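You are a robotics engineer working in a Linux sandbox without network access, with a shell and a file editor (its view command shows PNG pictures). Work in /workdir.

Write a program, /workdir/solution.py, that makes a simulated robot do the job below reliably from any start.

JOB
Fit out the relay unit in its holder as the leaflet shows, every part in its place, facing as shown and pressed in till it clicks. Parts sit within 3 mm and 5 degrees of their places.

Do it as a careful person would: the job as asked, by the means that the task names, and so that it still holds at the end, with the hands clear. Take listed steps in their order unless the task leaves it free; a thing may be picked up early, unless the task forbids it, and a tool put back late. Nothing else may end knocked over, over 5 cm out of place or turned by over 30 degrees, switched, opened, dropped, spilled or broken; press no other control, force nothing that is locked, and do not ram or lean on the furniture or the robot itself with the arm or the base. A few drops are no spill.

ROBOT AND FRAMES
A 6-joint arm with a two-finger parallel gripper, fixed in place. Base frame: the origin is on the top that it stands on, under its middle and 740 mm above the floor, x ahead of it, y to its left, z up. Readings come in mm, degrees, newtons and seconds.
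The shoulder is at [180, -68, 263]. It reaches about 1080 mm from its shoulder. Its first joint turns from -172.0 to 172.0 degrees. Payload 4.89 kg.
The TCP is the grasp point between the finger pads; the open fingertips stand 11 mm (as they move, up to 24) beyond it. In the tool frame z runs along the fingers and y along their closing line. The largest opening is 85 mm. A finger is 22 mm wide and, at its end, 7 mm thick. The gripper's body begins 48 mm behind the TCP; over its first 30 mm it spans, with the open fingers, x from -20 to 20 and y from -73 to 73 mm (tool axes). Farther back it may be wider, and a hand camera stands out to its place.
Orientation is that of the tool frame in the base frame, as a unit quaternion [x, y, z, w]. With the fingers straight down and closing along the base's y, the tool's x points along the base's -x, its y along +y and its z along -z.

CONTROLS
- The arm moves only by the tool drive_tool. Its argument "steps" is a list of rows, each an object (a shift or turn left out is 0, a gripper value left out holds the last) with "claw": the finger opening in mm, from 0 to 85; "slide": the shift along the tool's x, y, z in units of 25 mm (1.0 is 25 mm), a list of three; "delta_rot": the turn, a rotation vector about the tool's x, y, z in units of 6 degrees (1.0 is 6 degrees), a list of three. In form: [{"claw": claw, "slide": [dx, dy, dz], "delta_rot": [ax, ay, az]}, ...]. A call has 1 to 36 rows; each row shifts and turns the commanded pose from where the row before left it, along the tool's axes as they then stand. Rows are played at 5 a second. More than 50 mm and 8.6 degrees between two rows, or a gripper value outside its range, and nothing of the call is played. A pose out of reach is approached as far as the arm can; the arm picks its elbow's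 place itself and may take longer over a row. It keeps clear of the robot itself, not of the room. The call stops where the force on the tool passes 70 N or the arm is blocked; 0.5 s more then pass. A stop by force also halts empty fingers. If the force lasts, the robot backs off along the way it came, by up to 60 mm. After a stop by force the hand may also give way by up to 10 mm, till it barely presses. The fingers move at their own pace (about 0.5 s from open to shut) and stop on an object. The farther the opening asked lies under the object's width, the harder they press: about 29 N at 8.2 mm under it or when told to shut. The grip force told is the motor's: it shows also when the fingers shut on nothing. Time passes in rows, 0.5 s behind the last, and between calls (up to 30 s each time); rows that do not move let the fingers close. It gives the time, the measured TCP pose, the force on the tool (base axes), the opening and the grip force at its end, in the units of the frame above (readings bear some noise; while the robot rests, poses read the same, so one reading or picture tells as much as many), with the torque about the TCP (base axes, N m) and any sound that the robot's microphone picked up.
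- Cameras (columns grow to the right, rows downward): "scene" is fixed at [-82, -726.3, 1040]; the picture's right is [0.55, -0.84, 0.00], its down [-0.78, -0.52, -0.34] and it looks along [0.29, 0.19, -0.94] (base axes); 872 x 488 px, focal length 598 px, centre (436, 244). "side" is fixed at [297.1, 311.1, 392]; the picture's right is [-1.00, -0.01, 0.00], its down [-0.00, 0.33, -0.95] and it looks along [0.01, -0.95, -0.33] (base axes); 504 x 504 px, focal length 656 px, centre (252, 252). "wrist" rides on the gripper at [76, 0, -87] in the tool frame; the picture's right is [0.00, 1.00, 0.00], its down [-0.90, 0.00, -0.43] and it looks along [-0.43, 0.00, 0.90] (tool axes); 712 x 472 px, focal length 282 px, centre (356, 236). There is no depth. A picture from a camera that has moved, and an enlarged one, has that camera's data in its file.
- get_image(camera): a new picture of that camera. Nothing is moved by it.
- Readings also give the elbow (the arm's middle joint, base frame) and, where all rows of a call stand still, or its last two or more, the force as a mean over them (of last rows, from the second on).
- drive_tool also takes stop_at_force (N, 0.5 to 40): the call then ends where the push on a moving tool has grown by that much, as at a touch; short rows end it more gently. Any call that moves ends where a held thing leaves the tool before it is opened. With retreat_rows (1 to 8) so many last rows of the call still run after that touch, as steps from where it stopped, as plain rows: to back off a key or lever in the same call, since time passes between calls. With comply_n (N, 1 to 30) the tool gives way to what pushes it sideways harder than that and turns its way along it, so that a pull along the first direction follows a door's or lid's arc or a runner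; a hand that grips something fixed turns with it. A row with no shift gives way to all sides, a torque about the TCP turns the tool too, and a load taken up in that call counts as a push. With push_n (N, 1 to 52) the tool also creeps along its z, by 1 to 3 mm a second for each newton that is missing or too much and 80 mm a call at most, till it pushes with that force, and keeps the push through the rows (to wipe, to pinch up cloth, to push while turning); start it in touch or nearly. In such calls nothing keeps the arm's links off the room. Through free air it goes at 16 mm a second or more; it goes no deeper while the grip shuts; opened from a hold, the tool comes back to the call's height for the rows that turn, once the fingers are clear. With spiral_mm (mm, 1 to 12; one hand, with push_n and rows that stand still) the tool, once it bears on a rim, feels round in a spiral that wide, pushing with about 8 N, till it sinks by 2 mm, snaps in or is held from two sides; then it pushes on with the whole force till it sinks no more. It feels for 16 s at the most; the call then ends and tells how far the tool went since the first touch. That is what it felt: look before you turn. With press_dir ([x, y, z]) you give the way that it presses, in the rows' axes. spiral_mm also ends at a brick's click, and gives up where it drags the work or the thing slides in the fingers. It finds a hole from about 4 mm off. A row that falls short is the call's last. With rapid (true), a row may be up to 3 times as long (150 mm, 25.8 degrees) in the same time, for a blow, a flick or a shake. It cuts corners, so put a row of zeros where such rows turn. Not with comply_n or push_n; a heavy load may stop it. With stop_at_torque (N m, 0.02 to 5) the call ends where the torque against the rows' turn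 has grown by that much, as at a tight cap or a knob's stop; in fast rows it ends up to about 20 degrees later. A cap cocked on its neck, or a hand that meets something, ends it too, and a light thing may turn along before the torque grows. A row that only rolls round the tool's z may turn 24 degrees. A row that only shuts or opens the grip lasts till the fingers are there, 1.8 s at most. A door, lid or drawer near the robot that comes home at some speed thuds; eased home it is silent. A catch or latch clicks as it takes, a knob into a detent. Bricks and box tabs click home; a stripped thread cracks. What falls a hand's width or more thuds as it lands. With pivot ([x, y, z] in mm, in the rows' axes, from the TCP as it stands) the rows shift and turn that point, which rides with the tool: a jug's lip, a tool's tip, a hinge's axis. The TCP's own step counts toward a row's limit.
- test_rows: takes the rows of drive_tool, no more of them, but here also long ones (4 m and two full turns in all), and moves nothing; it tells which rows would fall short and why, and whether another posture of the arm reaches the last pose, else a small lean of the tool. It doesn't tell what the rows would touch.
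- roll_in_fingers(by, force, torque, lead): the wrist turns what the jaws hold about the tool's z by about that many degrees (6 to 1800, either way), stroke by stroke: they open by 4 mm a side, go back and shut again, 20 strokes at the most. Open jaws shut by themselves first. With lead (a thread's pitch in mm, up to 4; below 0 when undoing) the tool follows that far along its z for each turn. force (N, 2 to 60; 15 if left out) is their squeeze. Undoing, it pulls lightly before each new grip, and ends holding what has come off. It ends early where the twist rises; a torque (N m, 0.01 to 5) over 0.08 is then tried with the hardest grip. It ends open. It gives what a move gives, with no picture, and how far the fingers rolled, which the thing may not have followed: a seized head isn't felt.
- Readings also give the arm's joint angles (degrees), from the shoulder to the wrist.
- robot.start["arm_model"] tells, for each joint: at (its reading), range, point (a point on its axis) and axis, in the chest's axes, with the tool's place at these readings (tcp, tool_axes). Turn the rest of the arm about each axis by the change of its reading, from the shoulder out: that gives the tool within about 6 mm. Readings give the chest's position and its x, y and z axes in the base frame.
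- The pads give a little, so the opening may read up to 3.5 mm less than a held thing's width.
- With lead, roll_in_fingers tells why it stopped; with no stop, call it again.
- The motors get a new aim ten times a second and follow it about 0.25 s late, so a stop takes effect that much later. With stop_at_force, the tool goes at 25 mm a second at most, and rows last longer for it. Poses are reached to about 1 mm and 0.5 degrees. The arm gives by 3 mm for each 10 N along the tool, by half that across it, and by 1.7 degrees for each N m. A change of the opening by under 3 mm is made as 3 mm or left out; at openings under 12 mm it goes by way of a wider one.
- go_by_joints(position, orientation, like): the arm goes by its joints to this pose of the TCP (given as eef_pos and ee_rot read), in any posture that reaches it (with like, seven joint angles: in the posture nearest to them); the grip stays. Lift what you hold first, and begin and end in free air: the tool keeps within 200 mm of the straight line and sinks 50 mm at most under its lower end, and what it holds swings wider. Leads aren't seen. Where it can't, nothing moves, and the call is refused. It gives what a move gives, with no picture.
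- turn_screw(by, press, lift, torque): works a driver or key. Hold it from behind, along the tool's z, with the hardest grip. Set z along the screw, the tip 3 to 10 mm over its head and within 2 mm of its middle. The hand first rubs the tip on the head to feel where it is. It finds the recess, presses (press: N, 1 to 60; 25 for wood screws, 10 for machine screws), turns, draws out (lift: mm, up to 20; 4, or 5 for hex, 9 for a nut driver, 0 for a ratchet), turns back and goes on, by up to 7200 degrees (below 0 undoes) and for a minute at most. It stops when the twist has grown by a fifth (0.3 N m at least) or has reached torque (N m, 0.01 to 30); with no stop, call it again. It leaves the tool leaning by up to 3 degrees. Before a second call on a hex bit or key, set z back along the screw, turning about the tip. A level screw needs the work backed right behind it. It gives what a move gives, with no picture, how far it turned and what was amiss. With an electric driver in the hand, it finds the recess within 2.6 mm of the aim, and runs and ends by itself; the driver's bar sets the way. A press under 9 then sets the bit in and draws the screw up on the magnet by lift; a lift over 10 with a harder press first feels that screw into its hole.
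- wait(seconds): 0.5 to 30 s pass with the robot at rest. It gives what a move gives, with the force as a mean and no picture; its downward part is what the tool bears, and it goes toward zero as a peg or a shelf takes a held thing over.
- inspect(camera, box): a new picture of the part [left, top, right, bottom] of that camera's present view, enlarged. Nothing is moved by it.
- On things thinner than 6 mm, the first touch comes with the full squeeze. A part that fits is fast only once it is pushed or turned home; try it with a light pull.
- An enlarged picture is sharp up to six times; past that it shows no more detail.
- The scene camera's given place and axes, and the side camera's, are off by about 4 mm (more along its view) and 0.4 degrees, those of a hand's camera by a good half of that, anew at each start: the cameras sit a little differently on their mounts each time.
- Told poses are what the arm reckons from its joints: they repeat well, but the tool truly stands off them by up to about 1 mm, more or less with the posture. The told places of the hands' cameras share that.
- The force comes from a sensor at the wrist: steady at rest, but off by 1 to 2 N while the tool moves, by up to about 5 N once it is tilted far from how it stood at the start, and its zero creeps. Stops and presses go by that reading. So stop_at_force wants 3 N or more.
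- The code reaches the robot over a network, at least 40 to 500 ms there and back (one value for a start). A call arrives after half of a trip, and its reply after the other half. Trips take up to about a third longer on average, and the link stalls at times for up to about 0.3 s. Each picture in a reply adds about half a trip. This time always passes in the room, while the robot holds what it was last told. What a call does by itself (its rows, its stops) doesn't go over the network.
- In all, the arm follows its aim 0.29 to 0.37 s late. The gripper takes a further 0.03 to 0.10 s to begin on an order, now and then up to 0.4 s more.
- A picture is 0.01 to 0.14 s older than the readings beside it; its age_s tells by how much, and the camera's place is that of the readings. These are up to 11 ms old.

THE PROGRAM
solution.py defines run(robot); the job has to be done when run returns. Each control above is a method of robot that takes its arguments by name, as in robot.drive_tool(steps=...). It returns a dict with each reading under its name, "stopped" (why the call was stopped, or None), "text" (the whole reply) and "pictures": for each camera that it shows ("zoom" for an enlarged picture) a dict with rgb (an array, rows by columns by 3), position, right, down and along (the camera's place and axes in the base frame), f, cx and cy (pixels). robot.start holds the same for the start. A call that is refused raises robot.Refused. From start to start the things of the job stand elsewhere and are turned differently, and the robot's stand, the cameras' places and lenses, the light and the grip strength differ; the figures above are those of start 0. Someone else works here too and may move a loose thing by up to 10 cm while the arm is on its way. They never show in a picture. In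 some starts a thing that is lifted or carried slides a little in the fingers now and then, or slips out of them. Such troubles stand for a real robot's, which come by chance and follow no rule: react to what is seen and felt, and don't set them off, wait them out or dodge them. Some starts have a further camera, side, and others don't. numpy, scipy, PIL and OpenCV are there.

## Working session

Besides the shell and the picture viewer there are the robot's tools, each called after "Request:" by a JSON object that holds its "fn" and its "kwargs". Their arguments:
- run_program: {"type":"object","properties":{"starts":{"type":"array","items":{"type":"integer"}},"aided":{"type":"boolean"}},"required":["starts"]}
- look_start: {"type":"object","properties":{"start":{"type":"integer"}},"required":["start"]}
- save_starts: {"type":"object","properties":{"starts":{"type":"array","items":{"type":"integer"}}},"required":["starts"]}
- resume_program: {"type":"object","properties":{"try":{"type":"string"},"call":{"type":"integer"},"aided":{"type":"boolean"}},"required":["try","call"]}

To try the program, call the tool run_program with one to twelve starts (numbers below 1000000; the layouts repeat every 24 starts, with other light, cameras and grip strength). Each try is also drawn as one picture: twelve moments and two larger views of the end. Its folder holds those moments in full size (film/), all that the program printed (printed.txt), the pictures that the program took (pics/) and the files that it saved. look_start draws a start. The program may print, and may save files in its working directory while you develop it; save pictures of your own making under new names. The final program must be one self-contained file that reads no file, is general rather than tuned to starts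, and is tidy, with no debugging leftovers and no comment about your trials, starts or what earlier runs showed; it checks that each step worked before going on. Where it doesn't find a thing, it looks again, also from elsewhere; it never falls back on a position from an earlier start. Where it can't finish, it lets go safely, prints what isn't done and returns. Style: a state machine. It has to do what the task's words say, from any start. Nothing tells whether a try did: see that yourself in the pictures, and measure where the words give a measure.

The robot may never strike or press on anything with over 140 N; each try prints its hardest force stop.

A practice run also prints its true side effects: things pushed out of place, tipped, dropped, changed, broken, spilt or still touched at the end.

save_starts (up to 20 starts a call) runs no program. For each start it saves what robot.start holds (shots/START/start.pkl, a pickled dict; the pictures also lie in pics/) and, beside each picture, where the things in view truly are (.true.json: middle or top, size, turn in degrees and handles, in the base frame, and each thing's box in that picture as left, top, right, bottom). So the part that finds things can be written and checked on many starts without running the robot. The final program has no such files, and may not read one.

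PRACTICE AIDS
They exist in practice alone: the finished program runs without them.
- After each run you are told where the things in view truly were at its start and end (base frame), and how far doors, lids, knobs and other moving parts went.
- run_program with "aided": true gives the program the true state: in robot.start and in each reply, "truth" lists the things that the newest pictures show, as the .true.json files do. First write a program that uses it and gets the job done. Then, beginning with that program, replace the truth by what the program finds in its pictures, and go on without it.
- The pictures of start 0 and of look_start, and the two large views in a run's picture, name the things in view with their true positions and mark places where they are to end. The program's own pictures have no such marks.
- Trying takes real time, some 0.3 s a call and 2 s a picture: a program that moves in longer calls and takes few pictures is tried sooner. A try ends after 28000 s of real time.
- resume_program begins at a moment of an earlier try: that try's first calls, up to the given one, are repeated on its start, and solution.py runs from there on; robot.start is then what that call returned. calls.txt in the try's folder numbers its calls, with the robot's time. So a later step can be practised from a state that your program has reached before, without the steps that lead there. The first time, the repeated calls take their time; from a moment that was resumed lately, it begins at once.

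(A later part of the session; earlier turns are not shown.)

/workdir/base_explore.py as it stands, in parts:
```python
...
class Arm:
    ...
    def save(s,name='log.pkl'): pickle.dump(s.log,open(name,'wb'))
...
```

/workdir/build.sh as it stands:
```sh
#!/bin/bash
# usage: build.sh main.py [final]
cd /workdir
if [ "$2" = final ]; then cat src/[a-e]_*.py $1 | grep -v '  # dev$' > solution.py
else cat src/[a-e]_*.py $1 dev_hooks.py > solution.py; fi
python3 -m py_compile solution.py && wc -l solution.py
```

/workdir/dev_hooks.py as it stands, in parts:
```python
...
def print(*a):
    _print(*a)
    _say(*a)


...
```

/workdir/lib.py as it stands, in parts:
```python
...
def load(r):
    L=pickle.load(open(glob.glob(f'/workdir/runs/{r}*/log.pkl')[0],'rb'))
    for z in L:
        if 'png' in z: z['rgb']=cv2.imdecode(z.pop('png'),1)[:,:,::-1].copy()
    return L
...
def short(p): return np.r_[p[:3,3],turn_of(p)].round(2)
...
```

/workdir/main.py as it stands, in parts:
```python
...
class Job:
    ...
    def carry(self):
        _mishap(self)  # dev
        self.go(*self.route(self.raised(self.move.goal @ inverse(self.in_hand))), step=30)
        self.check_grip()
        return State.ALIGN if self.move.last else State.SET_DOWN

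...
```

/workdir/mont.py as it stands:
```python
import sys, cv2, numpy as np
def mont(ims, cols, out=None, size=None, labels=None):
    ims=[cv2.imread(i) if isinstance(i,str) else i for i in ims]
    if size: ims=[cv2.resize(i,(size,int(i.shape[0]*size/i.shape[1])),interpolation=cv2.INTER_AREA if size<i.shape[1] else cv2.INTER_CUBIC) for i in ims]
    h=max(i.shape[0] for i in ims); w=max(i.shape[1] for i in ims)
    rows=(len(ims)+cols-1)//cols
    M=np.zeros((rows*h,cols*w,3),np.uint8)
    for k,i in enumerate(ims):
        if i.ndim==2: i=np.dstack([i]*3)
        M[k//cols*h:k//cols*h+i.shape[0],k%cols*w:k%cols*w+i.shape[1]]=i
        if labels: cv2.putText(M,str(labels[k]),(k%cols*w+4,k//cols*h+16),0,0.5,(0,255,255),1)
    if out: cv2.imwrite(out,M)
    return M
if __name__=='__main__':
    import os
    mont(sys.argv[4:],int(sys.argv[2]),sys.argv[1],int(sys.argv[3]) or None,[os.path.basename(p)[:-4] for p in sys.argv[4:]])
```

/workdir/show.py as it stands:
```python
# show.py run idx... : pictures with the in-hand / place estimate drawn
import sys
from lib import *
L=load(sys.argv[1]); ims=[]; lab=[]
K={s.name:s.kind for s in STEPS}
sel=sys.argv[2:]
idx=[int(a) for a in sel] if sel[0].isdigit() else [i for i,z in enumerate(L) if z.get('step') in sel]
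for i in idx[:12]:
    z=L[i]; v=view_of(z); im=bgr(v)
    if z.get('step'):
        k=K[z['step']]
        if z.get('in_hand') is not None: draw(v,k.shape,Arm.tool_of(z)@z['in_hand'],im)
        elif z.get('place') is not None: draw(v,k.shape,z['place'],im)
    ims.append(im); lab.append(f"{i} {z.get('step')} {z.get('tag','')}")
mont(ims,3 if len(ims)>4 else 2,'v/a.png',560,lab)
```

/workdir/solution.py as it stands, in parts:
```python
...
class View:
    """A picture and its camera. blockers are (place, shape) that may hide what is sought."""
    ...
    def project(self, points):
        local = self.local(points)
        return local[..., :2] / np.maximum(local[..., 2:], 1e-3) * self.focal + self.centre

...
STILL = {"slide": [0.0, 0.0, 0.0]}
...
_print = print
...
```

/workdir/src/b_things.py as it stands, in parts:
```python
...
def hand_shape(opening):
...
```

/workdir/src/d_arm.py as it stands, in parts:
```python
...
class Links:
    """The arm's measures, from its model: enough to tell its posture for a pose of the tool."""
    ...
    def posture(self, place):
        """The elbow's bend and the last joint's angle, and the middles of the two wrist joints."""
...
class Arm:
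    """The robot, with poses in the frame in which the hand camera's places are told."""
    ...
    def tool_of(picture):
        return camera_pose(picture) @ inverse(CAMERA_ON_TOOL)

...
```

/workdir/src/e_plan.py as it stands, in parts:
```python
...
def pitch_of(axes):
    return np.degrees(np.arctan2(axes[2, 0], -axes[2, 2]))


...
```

```bash
cd /workdir && grep -v '^    \[[0-9]*\] \(pic\)' runs/032_start158/trace.txt | sed 's/  */ /g' | awk '/pitch 60 -30/{n++} n==1' | cut -c1-330 | head -12; grep 'would fall short' runs/032_start40/trace.txt | sed 's/  */ /g' | cut -c1-250 | head -2;  python3 - <<'E'
from lib import *
L=load('032_start158'); z=L[37]; tool=Arm.tool_of(z); b=z['bench']
st=pickle.load(open('shots/158/start.pkl','rb')); links=Links(st)
H=hand_shape(25)
for s in H.solids: 
    P=carry(tool,s.corners); print(P[P[:,2].argmin()].round(1))
print(short(tool),pitch_of(tool),links.posture(tool),links.hand,links.wrist)
E
python3 show.py 032_start158 36 37 20 27; ls runs/032_start158/film | head -20; grep -n 'grasp\|^at' runs/032_start158/trace.txt | cut -c1-60 | head -3
```

```text
grasp red fuse [ 91.02 -598.66 2.92 -69.29 69.45 -69.29] pitch 60 -30 yaw 0 w 19.0 z [ 0. -20.07 29.52] last True goal up [-0. -0. 1.]
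>> APPROACH F2
 [128] drive_tool 10 t328.6 p[121.5, -599.5, 81.9] F[1.7, 2.2, 1.3] op24.4/0.1 (1.6s)
hover 0.95 [-0.7 0.24 -0.01 0.07 -0.63 -0. ]
>> GRASP F2
 [130] drive_tool 4 t331.0 p[121.9, -598.3, 47.2] F[1.2, 2.4, 1.3] op24.4/0.1 (1.2s)
 [131] drive_tool 5 {'stop_at_force': 8} t332.9 p[121.6, -598.7, 30.3] F[0.8, 3.2, 1.6] op24.4/0.0 stopped in row 5: the force on the tool changed by as much as was asked; the commanded pos (1.2s)
at 0.78 [ 0.07 0.07 0.14 0.02 -0.05 -0.01] tool off [ 6.71 -0.05 -3.68 -0.08 -0.26 0.25]
Trouble in GRASP: the red fuse isn't between the fingers
>> RECOVER F2
 [133] drive_tool 3 t334.7 p[121.6, -598.7, 81.2] F[1.0, 2.4, 0.4] op24.4/0.1 (0.9s)
>> CHOOSE F2
 [103] test_rows 20 tNone pNone FNone opNone/None would fall short: row 4, 5, 6, 7, 8, 9, 10, 11, 12, 13, 14, 15 (row 4: the arm would meet (6.2s)
 [117] test_rows 20 tNone pNone FNone opNone/None would fall short: row 4, 5, 6, 7, 8, 9, 10, 11, 12, 13, 14, 15 (row 4: the arm would meet (6.4s)
[ 176.8 -524.4   40.1]
[ 204.4 -597.2   29.5]
[ 161.3 -572.4   83.1]
[ 105.3 -610.5    8.7]
[ 113.4 -617.4   16.9]
[ 141.8 -612.2   20.7]
[ 105.1 -578.     8.7]
[ 113.1 -571.4   16.8]
[ 141.4 -561.2   20.6]
[ 120.51 -597.8    30.34    0.3  -120.24    0.39] 59.755535982897975 (np.float64(95.1800243067136), np.float64(-66.82140964484321), array([ 329.62, -596.09,  152.26]), array([ 309.18, -504.18,  186.03])) 242.06000942490007 100.02958363065616
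00_0s.png
01_21s.png
02_57s.png
03_81s.png
04_133s.png
05_171s.png
06_257s.png
07_339s.png
08_436s.png
09_563s.png
10_707s.png
11_850s.png
63:grasp red fuse [ 115.3  -870.12    6.83   -0.06    0.03 -
72:at 0.87 [-0.25  0.17 -0.04  0.   -0.01 -0.09] tool off [-
117:grasp red fuse [ 181.63 -780.32    2.5    89.94   23.87 
```

View /workdir/v/a.png

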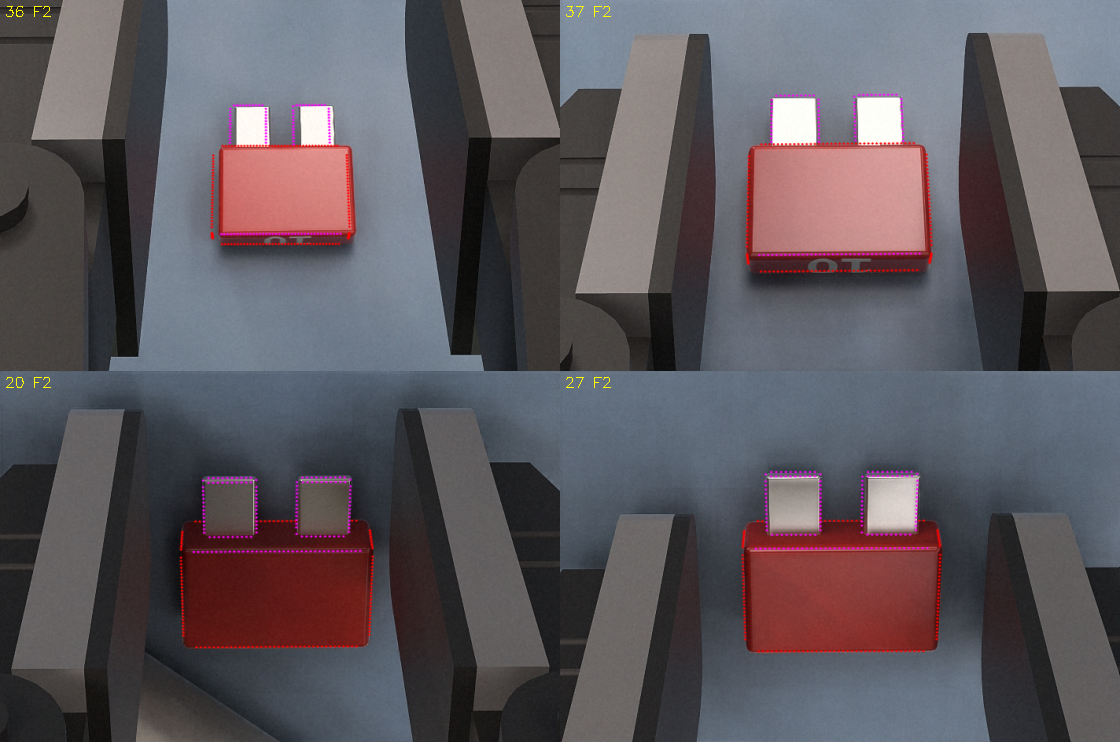

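```bash
cd /workdir && sed -n '129,133p' runs/032_start158/calls.txt | cut -c1-150; ./build.sh main.py >/dev/null && cat >> solution.py <<'E'


def run(robot):
    from PIL import Image
    def show(r): _print(r['eef_pos'], r['force'], r['wrist_torque'], r.get('mean force'))
    r = robot.wait(seconds=1); show(r)
    R = Rotation.from_quat(r['ee_rot']).as_matrix()
    f0, t0 = np.array(r['force']), np.array(r['wrist_torque'])
    for k in range(3):
        robot.drive_tool(steps=[{'slide': (-R[2] * 2 / 25).tolist()}, STILL, STILL])
        r = robot.wait(seconds=1); show(r)
        f, t = np.array(r['force']) - f0, np.array(r['wrist_torque']) - t0
        _print('lever', np.cross(f, t) / (f @ f) * 1000)
    for cam in ('scene', 'side'):
        try:
            p = robot.get_image(camera=cam)['pictures'][cam]
            u, v = View(p).project(np.array(r['eef_pos']) + (50, 0, 20))
            h = 50 if cam == 'scene' else 120
            Image.fromarray(robot.inspect(camera=cam, box=[int(max(0, u - h)), int(max(0, v - h)), int(min(u + h, p['rgb'].shape[1])), int(min(v + h, p['rgb'].shape[0]))])['pictures']['zoom']['rgb']).save(f'contact_{cam}.png')
        except Exception as e:
            _print(cam, e)
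E
```

```text
129 328.8 s inspect
130 331.0 s drive_tool
131 332.9 s drive_tool
132 333.1 s inspect
133 334.7 s drive_tool
```

Request:
{"fn": "resume_program", "kwargs": {"try": "032_start158", "call": 131, "aided": true}}

```text
start 158: the program ran to its end; ended at 346 s after 11 calls; force stops 0; side effects: unit board is still touched; picture: runs/033_start158/film.png
truly, at the start (base frame, mm): power relay middle [219.0, -356.0, 18.0], turned -61.0 degrees; power relay middle [185.0, -272.0, 18.0], turned -77.0 degrees; power relay middle [284.0, -329.0, 18.0], turned -53.0 degrees; power relay middle [249.0, -246.0, 18.0], turned -72.0 degrees; blade fuse middle [117.0, -871.0, 17.0], turned -100.0 degrees; blade fuse middle [108.0, -920.0, 17.0], turned -100.0 degrees; terminal block middle [178.0, -862.0, 16.0], turned -92.0 degrees; terminal block middle [162.0, -950.0, 16.0], turned -106.0 degrees; supply block middle [232.0, -872.0, 16.0], turned -108.0 degrees; processor module middle [217.0, -955.0, 13.0], turned -95.0 degrees; heat sink middle [283.0, -881.0, 17.0], turned -88.0 degrees; buzzer middle [268.0, -964.0, 14.0], turned -100.0 degrees; relay guard middle [338.0, -258.0, 21.0], turned -65.0 degrees; fuse stand middle [112.0, -896.0, 9.0], turned -100.0 degrees
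truly, at the end (base frame, mm): power relay middle [219.0, -356.0, 18.0], turned -61.0 degrees; power relay middle [185.0, -272.0, 18.0], turned -77.0 degrees; power relay middle [284.0, -329.0, 18.0], turned -53.0 degrees; power relay middle [249.0, -246.0, 18.0], turned -72.0 degrees; blade fuse middle [102.0, -599.0, 3.0], turned -89.0 degrees; blade fuse middle [108.0, -920.0, 17.0], turned -100.0 degrees; terminal block middle [178.0, -862.0, 16.0], turned -92.0 degrees; terminal block middle [162.0, -950.0, 16.0], turned -106.0 degrees; supply block middle [232.0, -872.0, 16.0], turned -108.0 degrees; processor module middle [217.0, -955.0, 13.0], turned -95.0 degrees; heat sink middle [283.0, -881.0, 17.0], turned -88.0 degrees; buzzer middle [268.0, -964.0, 14.0], turned -100.0 degrees; relay guard middle [338.0, -258.0, 21.0], turned -65.0 degrees; relay unit middle [274.0, -600.0, 18.0], turned -90.0 degrees; fuse stand middle [112.0, -896.0, 9.0], turned -100.0 degrees; small parts tray middle [191.0, -910.0, 6.0], turned -100.0 degrees
[121.6, -598.5, 30.3] [1.1, 3.5, 1.9] [-0.1, -0.21, 0.43] [1.3, 3.25, 2.07]
[121.7, -598.8, 29.0] [0.7, 2.9, 4.3] [-0.05, -0.4, 0.35] [0.58, 2.97, 4.59]
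lever [80.25 14.01 16.88]
[121.9, -599.4, 28.0] [0.1, 3.7, 7.1] [0.01, -0.65, 0.45] [0.04, 3.89, 6.85]
lever [81.62 21.08 14.89]
[122.0, -599.4, 27.4] [-0.3, 3.6, 8.7] [-0.01, -0.82, 0.44] [-0.11, 3.73, 8.7]
lever [86.06 12.98 17.53]
```

```bash
cd /workdir && ls runs/033_start158; python3 - <<'E'
from lib import *
import os
ims=[cv2.imread(f) for f in glob.glob('runs/033_start158/contact_*.png')]
mont(ims,2,'v/a.png',700)
E
grep -n 'circle(86\|hand_shape' notes* 2>/dev/null | head
```

```text
calls.txt
contact_scene.png
contact_side.png
film
film.png
pics
printed.txt
solution.py
trace.txt
```

View /workdir/v/a.png

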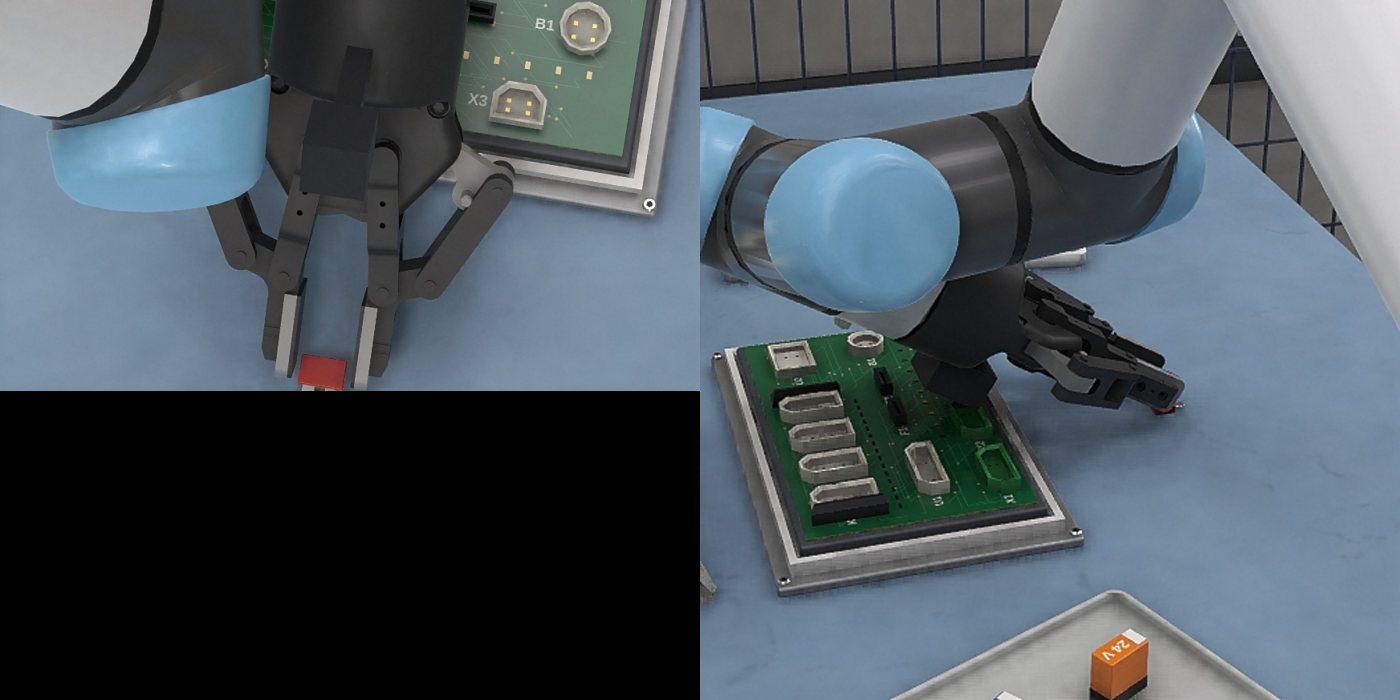

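```bash
cd /workdir; ls; wc -l main.py src/*.py dev_hooks.py; cat build.sh
```

```text
__pycache__
ba.pkl
ba.py
ba2.py
base_explore.py
board.pkl
brief.sh
build.sh
cal.pkl
dev_hooks.py
dots.pkl
ed.py
far.pkl
fitboard.py
fitdims.py
fitparts.py
fitparts2.py
inhand.py
lg.py
lib.py
m0.npy
main.py
mont.py
old
overs.pkl
parts0.pkl
parts1.pkl
pics
runs
shots
show.py
solution.py
src
start0
stats.py
stats2.py
t1.py
t10.py
t11.py
t12.py
t13.py
t14.py
t15.py
t16.py
t17.py
t18.py
t19.py
t2.py
t20.py
t21.py
t22.py
t23.py
t24.py
t25.py
t26.py
t27.py
t28.py
t29.py
t3.py
t30.py
t31.py
t32.py
t33.py
t34.py
t35.py
t36.py
t37.py
t38.py
t4.py
t40.py
t41.pkl
t41.py
t42.py
t43.py
t44.py
t45.py
t46.py
t47.py
t48.py
t5.py
t6.py
t7.py
t8.py
t9.py
v
x_job.py
x_lift.py
x_survey.py
  523 main.py
  304 src/a_geometry.py
  173 src/b_things.py
  424 src/c_vision.py
  203 src/d_arm.py
  217 src/e_plan.py
  113 dev_hooks.py
 1957 total
#!/bin/bash
# usage: build.sh main.py [final]
cd /workdir
if [ "$2" = final ]; then cat src/[a-e]_*.py $1 | grep -v '  # dev$' > solution.py
else cat src/[a-e]_*.py $1 dev_hooks.py > solution.py; fi
python3 -m py_compile solution.py && wc -l solution.py
```

```bash
cd /workdir; cat src/a_geometry.py src/b_things.py
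```

```text
from contextlib import suppress
from copy import copy
from enum import Enum, auto
from functools import lru_cache
from itertools import islice, product

import cv2
import numpy as np
from scipy.spatial import ConvexHull
from scipy.spatial.transform import Rotation


# --------------------------------------------------------------------------------------
# Poses (4 x 4 matrices; mm and degrees)
# --------------------------------------------------------------------------------------

UP = np.array([0.0, 0.0, 1.0])


def turn(vector):
    return Rotation.from_rotvec(np.asarray(vector, float), degrees=True).as_matrix()


def turn_of(matrix):
    return Rotation.from_matrix(matrix[:3, :3]).as_rotvec(degrees=True)


def pose(place=(0, 0, 0), axes=None):
    result = np.eye(4)
    result[:3, 3] = place
    if axes is not None:
        result[:3, :3] = axes
    return result


def flat_pose(x, y, z, yaw):
    return pose((x, y, z), turn((0, 0, yaw)))


def inverse(frame):
    return pose(-frame[:3, :3].T @ frame[:3, 3], frame[:3, :3].T)


def carry(frame, points):
    return np.asarray(points, float) @ frame[:3, :3].T + frame[:3, 3]


def shifted(frame, by):
    return pose(frame[:3, 3] + by, frame[:3, :3])


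def unit(vectors):
    vectors = np.asarray(vectors, float)
    return vectors / np.maximum(np.linalg.norm(vectors, axis=-1, keepdims=True), 1e-9)


def heading(vector):
    return np.degrees(np.arctan2(vector[1], vector[0]))


def wrapped(angle):
    return (angle + 180.0) % 360.0 - 180.0


def best_first(options):
    """Tuples in the order of their first entry, a score, from the highest down."""
    return sorted(options, key=lambda option: -option[0])


def apart(a, b):
    """Distance and angle between two poses."""
    return np.linalg.norm(a[:3, 3] - b[:3, 3]), np.linalg.norm(turn_of(inverse(a) @ b))


# --------------------------------------------------------------------------------------
# Shapes: unions of convex solids, with the edges and faces that a camera sees of them
# --------------------------------------------------------------------------------------

def rectangle(width, depth, x=0.0, y=0.0):
    return np.array([(-1, -1), (1, -1), (1, 1), (-1, 1)]) * (width / 2, depth / 2) + (x, y)


def keyed(width, depth, cut, x=0.0, y=0.0):
    """A rectangle with its two rear corners cut off."""
    w, d = width / 2, depth / 2
    outline = [(-w, -d), (w, -d), (w, d - cut), (w - cut, d), (cut - w, d), (-w, d - cut)]
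    return np.array(outline) + (x, y)


def circle(diameter, x=0.0, y=0.0, corners=24):
    angles = np.arange(corners) * 2 * np.pi / corners
    return np.c_[np.cos(angles), np.sin(angles)] * diameter / 2 + (x, y)


class Solid:
    """An upright convex prism; fillet is the radius of its edges. A faint one seldom shows."""

    def __init__(self, outline, bottom, top, paint, fillet=0.0, top_outline=None, faint=False):
        n = len(outline)
        upper = outline if top_outline is None else top_outline
        self.paint, self.fillet, self.faint = paint, fillet, faint
        self.corners = np.r_[np.c_[outline, np.full(n, bottom)], np.c_[upper, np.full(n, top)]]
        self.faces = [list(range(n))[::-1], list(range(n, 2 * n))]
        self.faces += [[i, (i + 1) % n, n + (i + 1) % n, n + i] for i in range(n)]
        rings = [self.corners[face] for face in self.faces]
        self.normals = unit([np.cross(r[1] - r[0], r[2] - r[1]) for r in rings])
        self.offsets = np.array([normal @ r[0] for normal, r in zip(self.normals, rings)])
        self.edges = []
        for i in range(n):
            j = (i + 1) % n
            self.edges += [(i, j, 0, 2 + i), (n + i, n + j, 1, 2 + i), (j, n + j, 2 + i, 2 + j)]

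    def depth(self, points):
        """How far the points lie inside (below zero: at least that far outside)."""
        return -(points @ self.normals.T - self.offsets).max(axis=-1)

    def hides(self, eye, points, margin):
        """Which points lie behind this solid, grown by margin, as seen from eye."""
        if self.paint == "tinted":
            return np.zeros(len(points), bool)
        start = self.normals @ eye - self.offsets - margin
        rate = (points - eye) @ self.normals.T
        rate = np.where(np.abs(rate) < 1e-9, 1e-9, rate)
        along = -start / rate
        enter = np.where(rate < 0, along, 0.0).max(axis=1)
        leave = np.where(rate > 0, along, 1.0).min(axis=1)
        return enter < np.minimum(leave, 1.0)


class Mark:
    """A flat patch on a face: a label, a hole, a screw head."""

    def __init__(self, corners, normal, paint, faint=False):
        self.corners, self.normal = np.array(corners, float), np.array(normal, float)
        self.paint, self.faint = paint, faint


def top_mark(outline, z, paint):
    return Mark(np.c_[outline, np.full(len(outline), z)], UP, paint)


def front_mark(outline, y, paint):
    return Mark(np.c_[outline[:, 0], np.full(len(outline), y), outline[:, 1]], (0, -1, 0), paint)


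def spots_on(corners, spacing):
    """Points spread evenly over a flat convex polygon, clear of its rim."""
    middle = corners.mean(axis=0)
    along = unit(corners[1] - corners[0])
    normal = unit(np.cross(along, corners[2] - corners[1]))
    axes = np.array([along, np.cross(normal, along)])
    flat = (corners - middle) @ axes.T
    ticks = []
    for low, high in zip(flat.min(axis=0), flat.max(axis=0)):
        count = max(1, round((high - low) / spacing))
        ticks.append(low + (high - low) * (np.arange(count) + 0.5) / count)
    grid = np.stack(np.meshgrid(*ticks), axis=-1).reshape(-1, 2)
    inside = [cv2.pointPolygonTest(flat.astype(np.float32), tuple(spot), True) > 0.5 for spot in grid]
    return middle + grid[inside] @ axes


class Shape:
    """Solids and marks, sampled along their edges and over their faces."""

    def __init__(self, solids, marks=(), spacing=1.0, faces=True):
        self.solids, self.marks = list(solids), list(marks)
        self.corners = np.concatenate([solid.corners for solid in self.solids])
        self.cores = np.array([solid.corners.mean(axis=0) for solid in self.solids])
        self.middle = (self.corners.min(axis=0) + self.corners.max(axis=0)) / 2
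        self.radius = np.linalg.norm(self.corners - self.middle, axis=1).max()
        self.sample_edges(spacing)
        if faces:
            self.sample_faces(3 * spacing)

    def sample_edges(self, spacing):
        lines = []
        for number, solid in enumerate(self.solids):
            for i, j, a, b in solid.edges:
                lines.append((solid.corners[i], solid.corners[j], solid.normals[a], solid.normals[b],
                              (solid.fillet, number, solid.faint)))
        for mark in self.marks:
            for a, b in zip(mark.corners, np.roll(mark.corners, -1, axis=0)):
                lines.append((a, b, mark.normal, mark.normal, (0.0, -1, mark.faint)))
        rows = []
        for a, b, left, right, traits in lines:
            length = np.linalg.norm(b - a)
            count, rim = max(1, int(length / spacing)), min(0.5, (traits[0] + 0.3) / length)
            for t in rim + (1 - 2 * rim) * (np.arange(count) + 0.5) / count:
                rows.append(np.r_[a + (b - a) * t, (b - a) / length, left, right, traits])
        rows = np.array(rows)
        self.points, self.runs, self.left, self.right = (rows[:, k:k + 3] for k in (0, 3, 6, 9))
        self.fillets, self.owners, self.faint = rows[:, 12], rows[:, 13].astype(int), rows[:, 14] > 0
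        self.bend = np.sum(self.left * self.right, axis=1)

    def sample_faces(self, spacing):
        rows = []
        for mark in self.marks:
            rows += [(spot, mark.normal, -1, mark.paint) for spot in spots_on(mark.corners, spacing)
                     if not mark.faint]
        marked = np.array([row[0] for row in rows]).reshape(-1, 3)
        for number, solid in enumerate(self.solids):
            for face, normal in zip(solid.faces, solid.normals):
                rows += [(spot, normal, number, solid.paint) for spot in spots_on(solid.corners[face], spacing)
                         if not solid.faint and np.all(np.linalg.norm(marked - spot, axis=1) > spacing)]
        self.spots, self.facing, self.spot_owners, self.paints = (np.array(column) for column in zip(*rows))

    def hidden(self, eye, points, owners):
        result = np.zeros(len(points), bool)
        for number, solid in enumerate(self.solids):
            result |= solid.hides(eye, points, -0.04) & (owners != number)
        return result

    def seen_edges(self, eye):
        """Index, place and 'is on the outline' of the edge samples that show from eye."""
        sight = unit(eye - self.points)
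        left, right = np.sum(sight * self.left, axis=1), np.sum(sight * self.right, axis=1)
        outline = (left > 0) != (right > 0)
        crease = (np.minimum(left, right) > 0.12) & (self.bend < 0.9)
        mark = (self.owners < 0) & (left > 0.25)
        middle = unit(self.left + self.right)
        grazing = unit(np.cross(sight, self.runs))
        grazing *= np.sign(np.sum(grazing * middle, axis=1))[:, None]
        core = self.points - self.fillets[:, None] * (self.left + self.right) / (1 + self.bend)[:, None]
        points = core + self.fillets[:, None] * np.where(outline[:, None], grazing, middle)
        index = np.flatnonzero(outline | crease | mark)
        index = index[~self.hidden(eye, self.points[index], self.owners[index])]
        return index, points[index], outline[index]

    def seen_spots(self, eye):
        """Index of the face samples that show from eye."""
        index = np.flatnonzero(np.sum(unit(eye - self.spots) * self.facing, axis=1) > 0.3)
        return index[~self.hidden(eye, self.spots[index], self.spot_owners[index])]


def resting_poses(shape):
    """The poses in which the shape rests on a level floor, its middle over the origin."""
    hull, found = ConvexHull(shape.corners), []
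    for *down, offset in hull.equations:
        height = -(shape.middle @ down + offset)
        touching = shape.corners[np.abs(shape.corners @ down + offset) < 0.3]
        axes = Rotation.align_vectors([-UP], [down])[0].as_matrix()
        foot = cv2.convexHull(((touching - shape.middle) @ axes.T)[:, :2].astype(np.float32))
        if cv2.pointPolygonTest(foot, (0, 0), True) > 0.5 and all(rest[2, :3] @ down > -0.99 for rest in found):
            found.append(pose(height * UP - axes @ shape.middle, axes))
    return found


def gap(first, second, enough=10.0):
    """The room between two (place, shape), told up to 'enough'; below zero they overlap."""
    least = enough
    for (place, shape), (other_place, other) in ((first, second), (second, first)):
        points = carry(inverse(other_place) @ place, np.r_[shape.points, shape.cores])
        low, high = other.corners.min(axis=0) - enough, other.corners.max(axis=0) + enough
        points = points[np.all((points > low) & (points < high), axis=1)]
        if len(points):
            least = min(least, *(-solid.depth(points).max() for solid in other.solids))
    return least


def lowest(place, shape):
    return carry(place, shape.corners)[:, 2].min()


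class Relief:
    """A map of how high things stand over the table round a centre, a cell to the millimetre."""

    HALF = 800

    def __init__(self, centre, bodies):
        self.corner = np.rint(centre[:2]) - self.HALF
        self.heights = np.zeros((2 * self.HALF, 2 * self.HALF), np.float32)
        for place, shape in bodies:
            for solid in shape.solids:
                self.add(place, solid)

    def add(self, place, solid):
        columns, rows = self.cells(carry(place, solid.corners))
        window = np.s_[columns.min():columns.max() + 1, rows.min():rows.max() + 1]
        feet = np.moveaxis(np.mgrid[window], 0, -1) + self.corner - place[:2, 3]
        normals = solid.normals @ place[:3, :3].T
        rising = normals[:, 2] >= 0
        levels = (solid.offsets - feet @ normals[:, :2].T) / np.where(rising, 1, -1) / (np.abs(normals[:, 2]) + 1e-6)
        top, bottom = levels[..., rising].min(axis=-1), levels[..., ~rising].max(axis=-1)
        self.heights[window] = np.maximum(self.heights[window], np.where(top >= bottom, top + place[2, 3], 0))

    def cells(self, points):
        cells = np.clip(np.rint(points[..., :2] - self.corner), 0, 2 * self.HALF - 1).astype(int)
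        return cells[..., 0], cells[..., 1]

    def at(self, points):
        return self.heights[self.cells(points)]

    def headroom(self, spots, points):
        """For each spot, how high the points that are set off from it stay over things."""
        columns, rows = self.cells(np.array([spots.min(axis=0) + points.min(axis=0), spots.max(axis=0) + points.max(axis=0)]))
        highest = self.heights[columns[0]:columns[1] + 1, rows[0]:rows[1] + 1].max()
        points = spots[:, None] + points[points[:, 2] <= points[:, 2].min() + highest]
        return (points[..., 2] - self.at(points)).min(axis=1)

    def widened(self, margin):
        """The same map, with everything wider by the margin all round."""
        result = copy(self)
        result.heights = cv2.dilate(self.heights, cv2.getStructuringElement(cv2.MORPH_ELLIPSE, (2 * margin + 1,) * 2))
        return result


# --------------------------------------------------------------------------------------
# The parts, the board and the order of the leaflet
# A part's frame stands under its foot; x runs along the board, y to the board's rear.
# --------------------------------------------------------------------------------------

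TRAY_FLOOR = 4.0
BOARD_TOP = 19.5
SOCKET_FLOOR = 20.75
SOCKET_RIM = 27.0
RAIL_TOP = 31.0


class Kind:
    """A kind of part. body, and foot if given, are boxes (x, y, z ranges) that the jaws may take
    it by, period is the turn about z after which its outline repeats, and rack the height of
    what it stands in. rests are the ways in which it can lie on a floor."""

    def __init__(self, name, shape, body, period=360, rack=0.0, foot=None):
        self.name, self.shape, self.rack = name, shape, rack
        body, sole = np.array(body, float), shape.corners[shape.corners[:, 2] == 0]
        column = np.c_[np.maximum(sole.min(axis=0), body[:, 0]), np.minimum(sole.max(axis=0), body[:, 1])]
        column[2] = 0, body[2, 1]
        self.grips = [(0, body), (1, body), (2, column)] + ([] if foot is None else [(1, np.array(foot))])
        self.top = np.r_[body[:2].mean(axis=1), body[2, 1]]
        self.spins = [flat_pose(0, 0, 0, angle) for angle in range(0, 360, period)]
        self.upright, self.rests = pose(rack * UP), []
        for rest in resting_poses(shape):
            rest = min((rest @ spin for spin in self.spins), key=lambda same: round(abs(same[2, 0]), 2))
            if all(rest[2, :3] @ other[2, :3] < 0.99 for other in self.rests):
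                self.rests.append(rest)

    def turned_like(self, place, other):
        """Of the places that look the same as this one, that which is turned most like the other."""
        return max((place @ spin for spin in self.spins), key=lambda same: np.sum(same[:3, :3] * other[:3, :3]))

    def handiest(self, place, board):
        """Of the places that look the same as this one, that with its front up, or else facing as the board does."""
        return max((place @ spin for spin in self.spins), key=lambda same: same[:3, 1] @ (board[:3, 1] - 5 * UP))


def relay(paint):
    shape = Shape([Solid(keyed(12.7, 29, 4), 0, 6.2, "black"),
                   Solid(rectangle(12.6, 25, 0, -2), 6.2, 26.5, paint, 0.8),
                   Solid(rectangle(10.1, 5.7, 0, -11.1), 26.5, 27, "white")])
    return Kind(paint + " relay", shape, [(-6.3, 6.3), (-14.5, 10.5), (6.2, 26.5)])


def block(name, width, poles, paint):
    places = (np.arange(poles) - (poles - 1) / 2) * 7.6
    holes = [front_mark(rectangle(4.6, 6.2, x, 13.7), -7.46, "black") for x in places]
    screws = [top_mark(circle(4.0, x, 1.3, 12), 23.9, "steel") for x in places]
    shape = Shape([Solid(keyed(width, 10.8, 3.9), 0, 6.5, paint),
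                   Solid(rectangle(width - 0.2, 14.9), 6.5, 23.6, paint, 0.8)], holes + screws)
    return Kind(name, shape, [(0.1 - width / 2, width / 2 - 0.1), (-7.45, 7.45), (6.5, 23.6)])


def fuse(paint):
    blades = [Solid(rectangle(5.2, 0.8, x), 0, 6.5, "steel", faint=True) for x in (-4.6, 4.6)]
    shape = Shape([Solid(rectangle(19, 5.4), 6.5, 19, paint, 0.8)] + blades, spacing=0.5)
    return Kind(paint + " fuse", shape, [(-9.5, 9.5), (-2.7, 2.7), (6.5, 19)], 180, 3.0)


def processor():
    shape = Shape([Solid(keyed(36, 10, 4), 0, 6.9, "black"),
                   Solid(rectangle(43.8, 23.9), 6.9, 8.4, "blue", 0.2),
                   Solid(rectangle(30.9, 21, -4.4), 8.4, 17.1, "steel", 0.8),
                   Solid(rectangle(5.3, 7.9, 17.2), 8.4, 10.5, "black", 0.6)])
    return Kind("processor module", shape, [(-19.85, 11.05), (-10.5, 10.5), (8.4, 17.1)], foot=[(-14, 14), (-5, 5), (0, 6.9)])


def buzzer():
    shape = Shape([Solid(circle(15.8, corners=12), 0, 6.5, "black"),
                   Solid(circle(23), 6.5, 17.75, "cream"),
                   Solid(circle(23), 17.75, 18.75, "cream", top_outline=circle(21))],
                  [top_mark(circle(3.7, corners=12), 18.75, "black")])
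    return Kind("buzzer", shape, [(-11.5, 11.5), (-11.5, 11.5), (6.5, 17.75)], 2)


def heat_sink():
    fins = [Solid(rectangle(1.5, 24.1, (i - 3.5) * 4.06), 8.3, 26.2, "grey", 0.3) for i in range(8)]
    shape = Shape([Solid(rectangle(26, 18), 0, 5, "grey"),
                   Solid(rectangle(29.8, 24.1), 5, 8.3, "grey", 0.3)] + fins)
    return Kind("heat sink", shape, [(-15, 15), (-12, 12), (5, 26.2)], 180)


def guard():
    inside = [Mark(np.c_[rectangle(128.5, 40.8), np.full(4, 16.3 + side * z)], side * UP, "tinted", faint=True)
              for side, z in product((1, -1), (-16.3, 14.3))]
    shape = Shape([Solid(rectangle(132.5, 44.8), 0, 32.6, "tinted", 0.3)], inside, spacing=2.0)
    return Kind("relay guard", shape, [(-66.25, 66.25), (-22.4, 22.4), (0, 32.6)], 180)


ORANGE_RELAY, BLUE_RELAY = relay("orange"), relay("blue")
TERMINAL, SUPPLY = block("terminal block", 31, 4, "green"), block("supply block", 17, 2, "grey")
YELLOW_FUSE, RED_FUSE = fuse("yellow"), fuse("red")
PROCESSOR, BUZZER, HEAT_SINK, GUARD = processor(), buzzer(), heat_sink(), guard()


class Step:
    """One part of the leaflet: its kind, its seat in the board's frame, and how deep that lies in its socket."""

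    def __init__(self, name, kind, x, y, z=SOCKET_FLOOR, mouth=SOCKET_RIM):
        self.name, self.kind, self.seat, self.depth = name, kind, pose((x, y, z)), mouth - z


STEPS = [Step("K1", ORANGE_RELAY, -80, 37), Step("K2", BLUE_RELAY, -48, 37),
         Step("K3", BLUE_RELAY, -16, 37), Step("K4", ORANGE_RELAY, 16, 37),
         Step("U1", PROCESSOR, -64, -10),
         Step("F1", YELLOW_FUSE, -2, -9), Step("F2", RED_FUSE, 34, -9),
         Step("B1", BUZZER, 82, -9), Step("U2", HEAT_SINK, 76, 37),
         Step("X1", TERMINAL, -75, -46), Step("X2", TERMINAL, -20, -46), Step("X3", SUPPLY, 60, -46),
         Step("rails", GUARD, -32, 37, BOARD_TOP, RAIL_TOP)]


def board_sockets():
    sockets = [(keyed(18.5, 34.7, 5.7, x, 37), SOCKET_RIM, "white") for x in (-80, -48, -16, 16)]
    sockets += [(keyed(41.7, 15.7, 5.7, -64, -10), SOCKET_RIM, "white"),
                (rectangle(31.8, 23.7, 76, 37), 25.5, "white"),
                (circle(22, 82, -9, 12), 26.55, "white"),
                (keyed(22.7, 16.7, 5.7, 60, -46), SOCKET_RIM, "white")]
    sockets += [(keyed(36.7, 16.7, 5.7, x, -46), SOCKET_RIM, "green") for x in (-75, -20)]
    sockets += [(rectangle(20, 6.9, x, -9), SOCKET_RIM, "black") for x in (-2, 34)]
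    solids = [Solid(outline, BOARD_TOP, top, paint) for outline, top, paint in sockets]
    for x in (-92.75, 28.75):
        solids += [Solid(rectangle(4.6, 39.2, x, 37), BOARD_TOP, 28, "black"),
                   Solid(rectangle(4.6, 39.2, x, 37), 28, RAIL_TOP, "black", top_outline=rectangle(2, 36, x, 37))]
    return solids


BOARD = Shape(board_sockets(), spacing=1.5)
HOLDER = Solid(rectangle(228, 140), 0, BOARD_TOP - 0.2, "steel")
BOARD_SLAB = Shape([Solid(rectangle(212, 121), 0, BOARD_TOP, "green")], spacing=3.0, faces=False)
BOARD_AFAR = Shape(board_sockets() + BOARD_SLAB.solids + [HOLDER], spacing=3.0)
BOARD_BODY = Shape(board_sockets() + [HOLDER, Solid(rectangle(240, 154), 0, 5, "steel")], spacing=3.0, faces=False)
TRAY_AFAR = Shape([Solid(rectangle(200, 250), 0, 12, "white")], spacing=6.0)
TRAY = Shape([Solid(rectangle(200, 250), 0, TRAY_FLOOR, "white")]
             + [Solid(rectangle(6, 250, x), 0, 12, "white") for x in (-97, 97)]
             + [Solid(rectangle(200, 6, 0, y), 0, 12, "white") for y in (-122, 122)], spacing=4.0, faces=False)
FUSE_STAND = Shape([Solid(rectangle(83.5, 27.7), 0, 3.2, "black", 0.5)]
                   + [Solid(rectangle(25.2, 12, x), 3.2, 9.6, "black") for x in (-25, 25)], spacing=1.5)
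LEAFLET_FOOT = Shape([Solid(rectangle(420, 14, 0, 7), 0, 3, "white")], spacing=2.0)
LEAFLET = Shape([Solid(rectangle(450, 210, 0, 101), 0, 275, "white", top_outline=rectangle(470, 50, 0, 145))],
                spacing=10.0, faces=False)


# --------------------------------------------------------------------------------------
# The hand, in the tool frame
# --------------------------------------------------------------------------------------

CAMERA_ON_TOOL = pose((75.67, 0.06, -86.94), turn((0, -25.5, 0)) @ turn((0, 0, 90)))
WIDEST = 85


def fingertip(opening):
    """How far the fingertips stand beyond the TCP."""
    return np.sqrt(57.5 ** 2 - (opening / 2 - 5.6) ** 2) - 33.0


@lru_cache(maxsize=None)
def hand_shape(opening):
    tip, half = fingertip(opening), opening / 2
    solids = [Solid(rectangle(40, 146), -78, -54, "black"), Solid(circle(86, corners=8), -200, -72, "black"),
              Solid(rectangle(76, 50, 63), -112, -62, "black")]
    for side in (-1, 1):
        def section(width, inner, outer):
            return rectangle(width, outer - inner, 0, side * (inner + outer) / 2)
        solids += [Solid(section(22, half, half + 7.5), tip - 37.5, tip, "black"),
                   Solid(section(16, half + 7, half + 14), tip - 37.5, tip - 11, "black"),
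                   Solid(section(40, min(half, 16), 73), -54, tip - 37.5, "black",
                         top_outline=section(38, half + 2, half + 24))]
    return Shape(solids, spacing=3.0)
```

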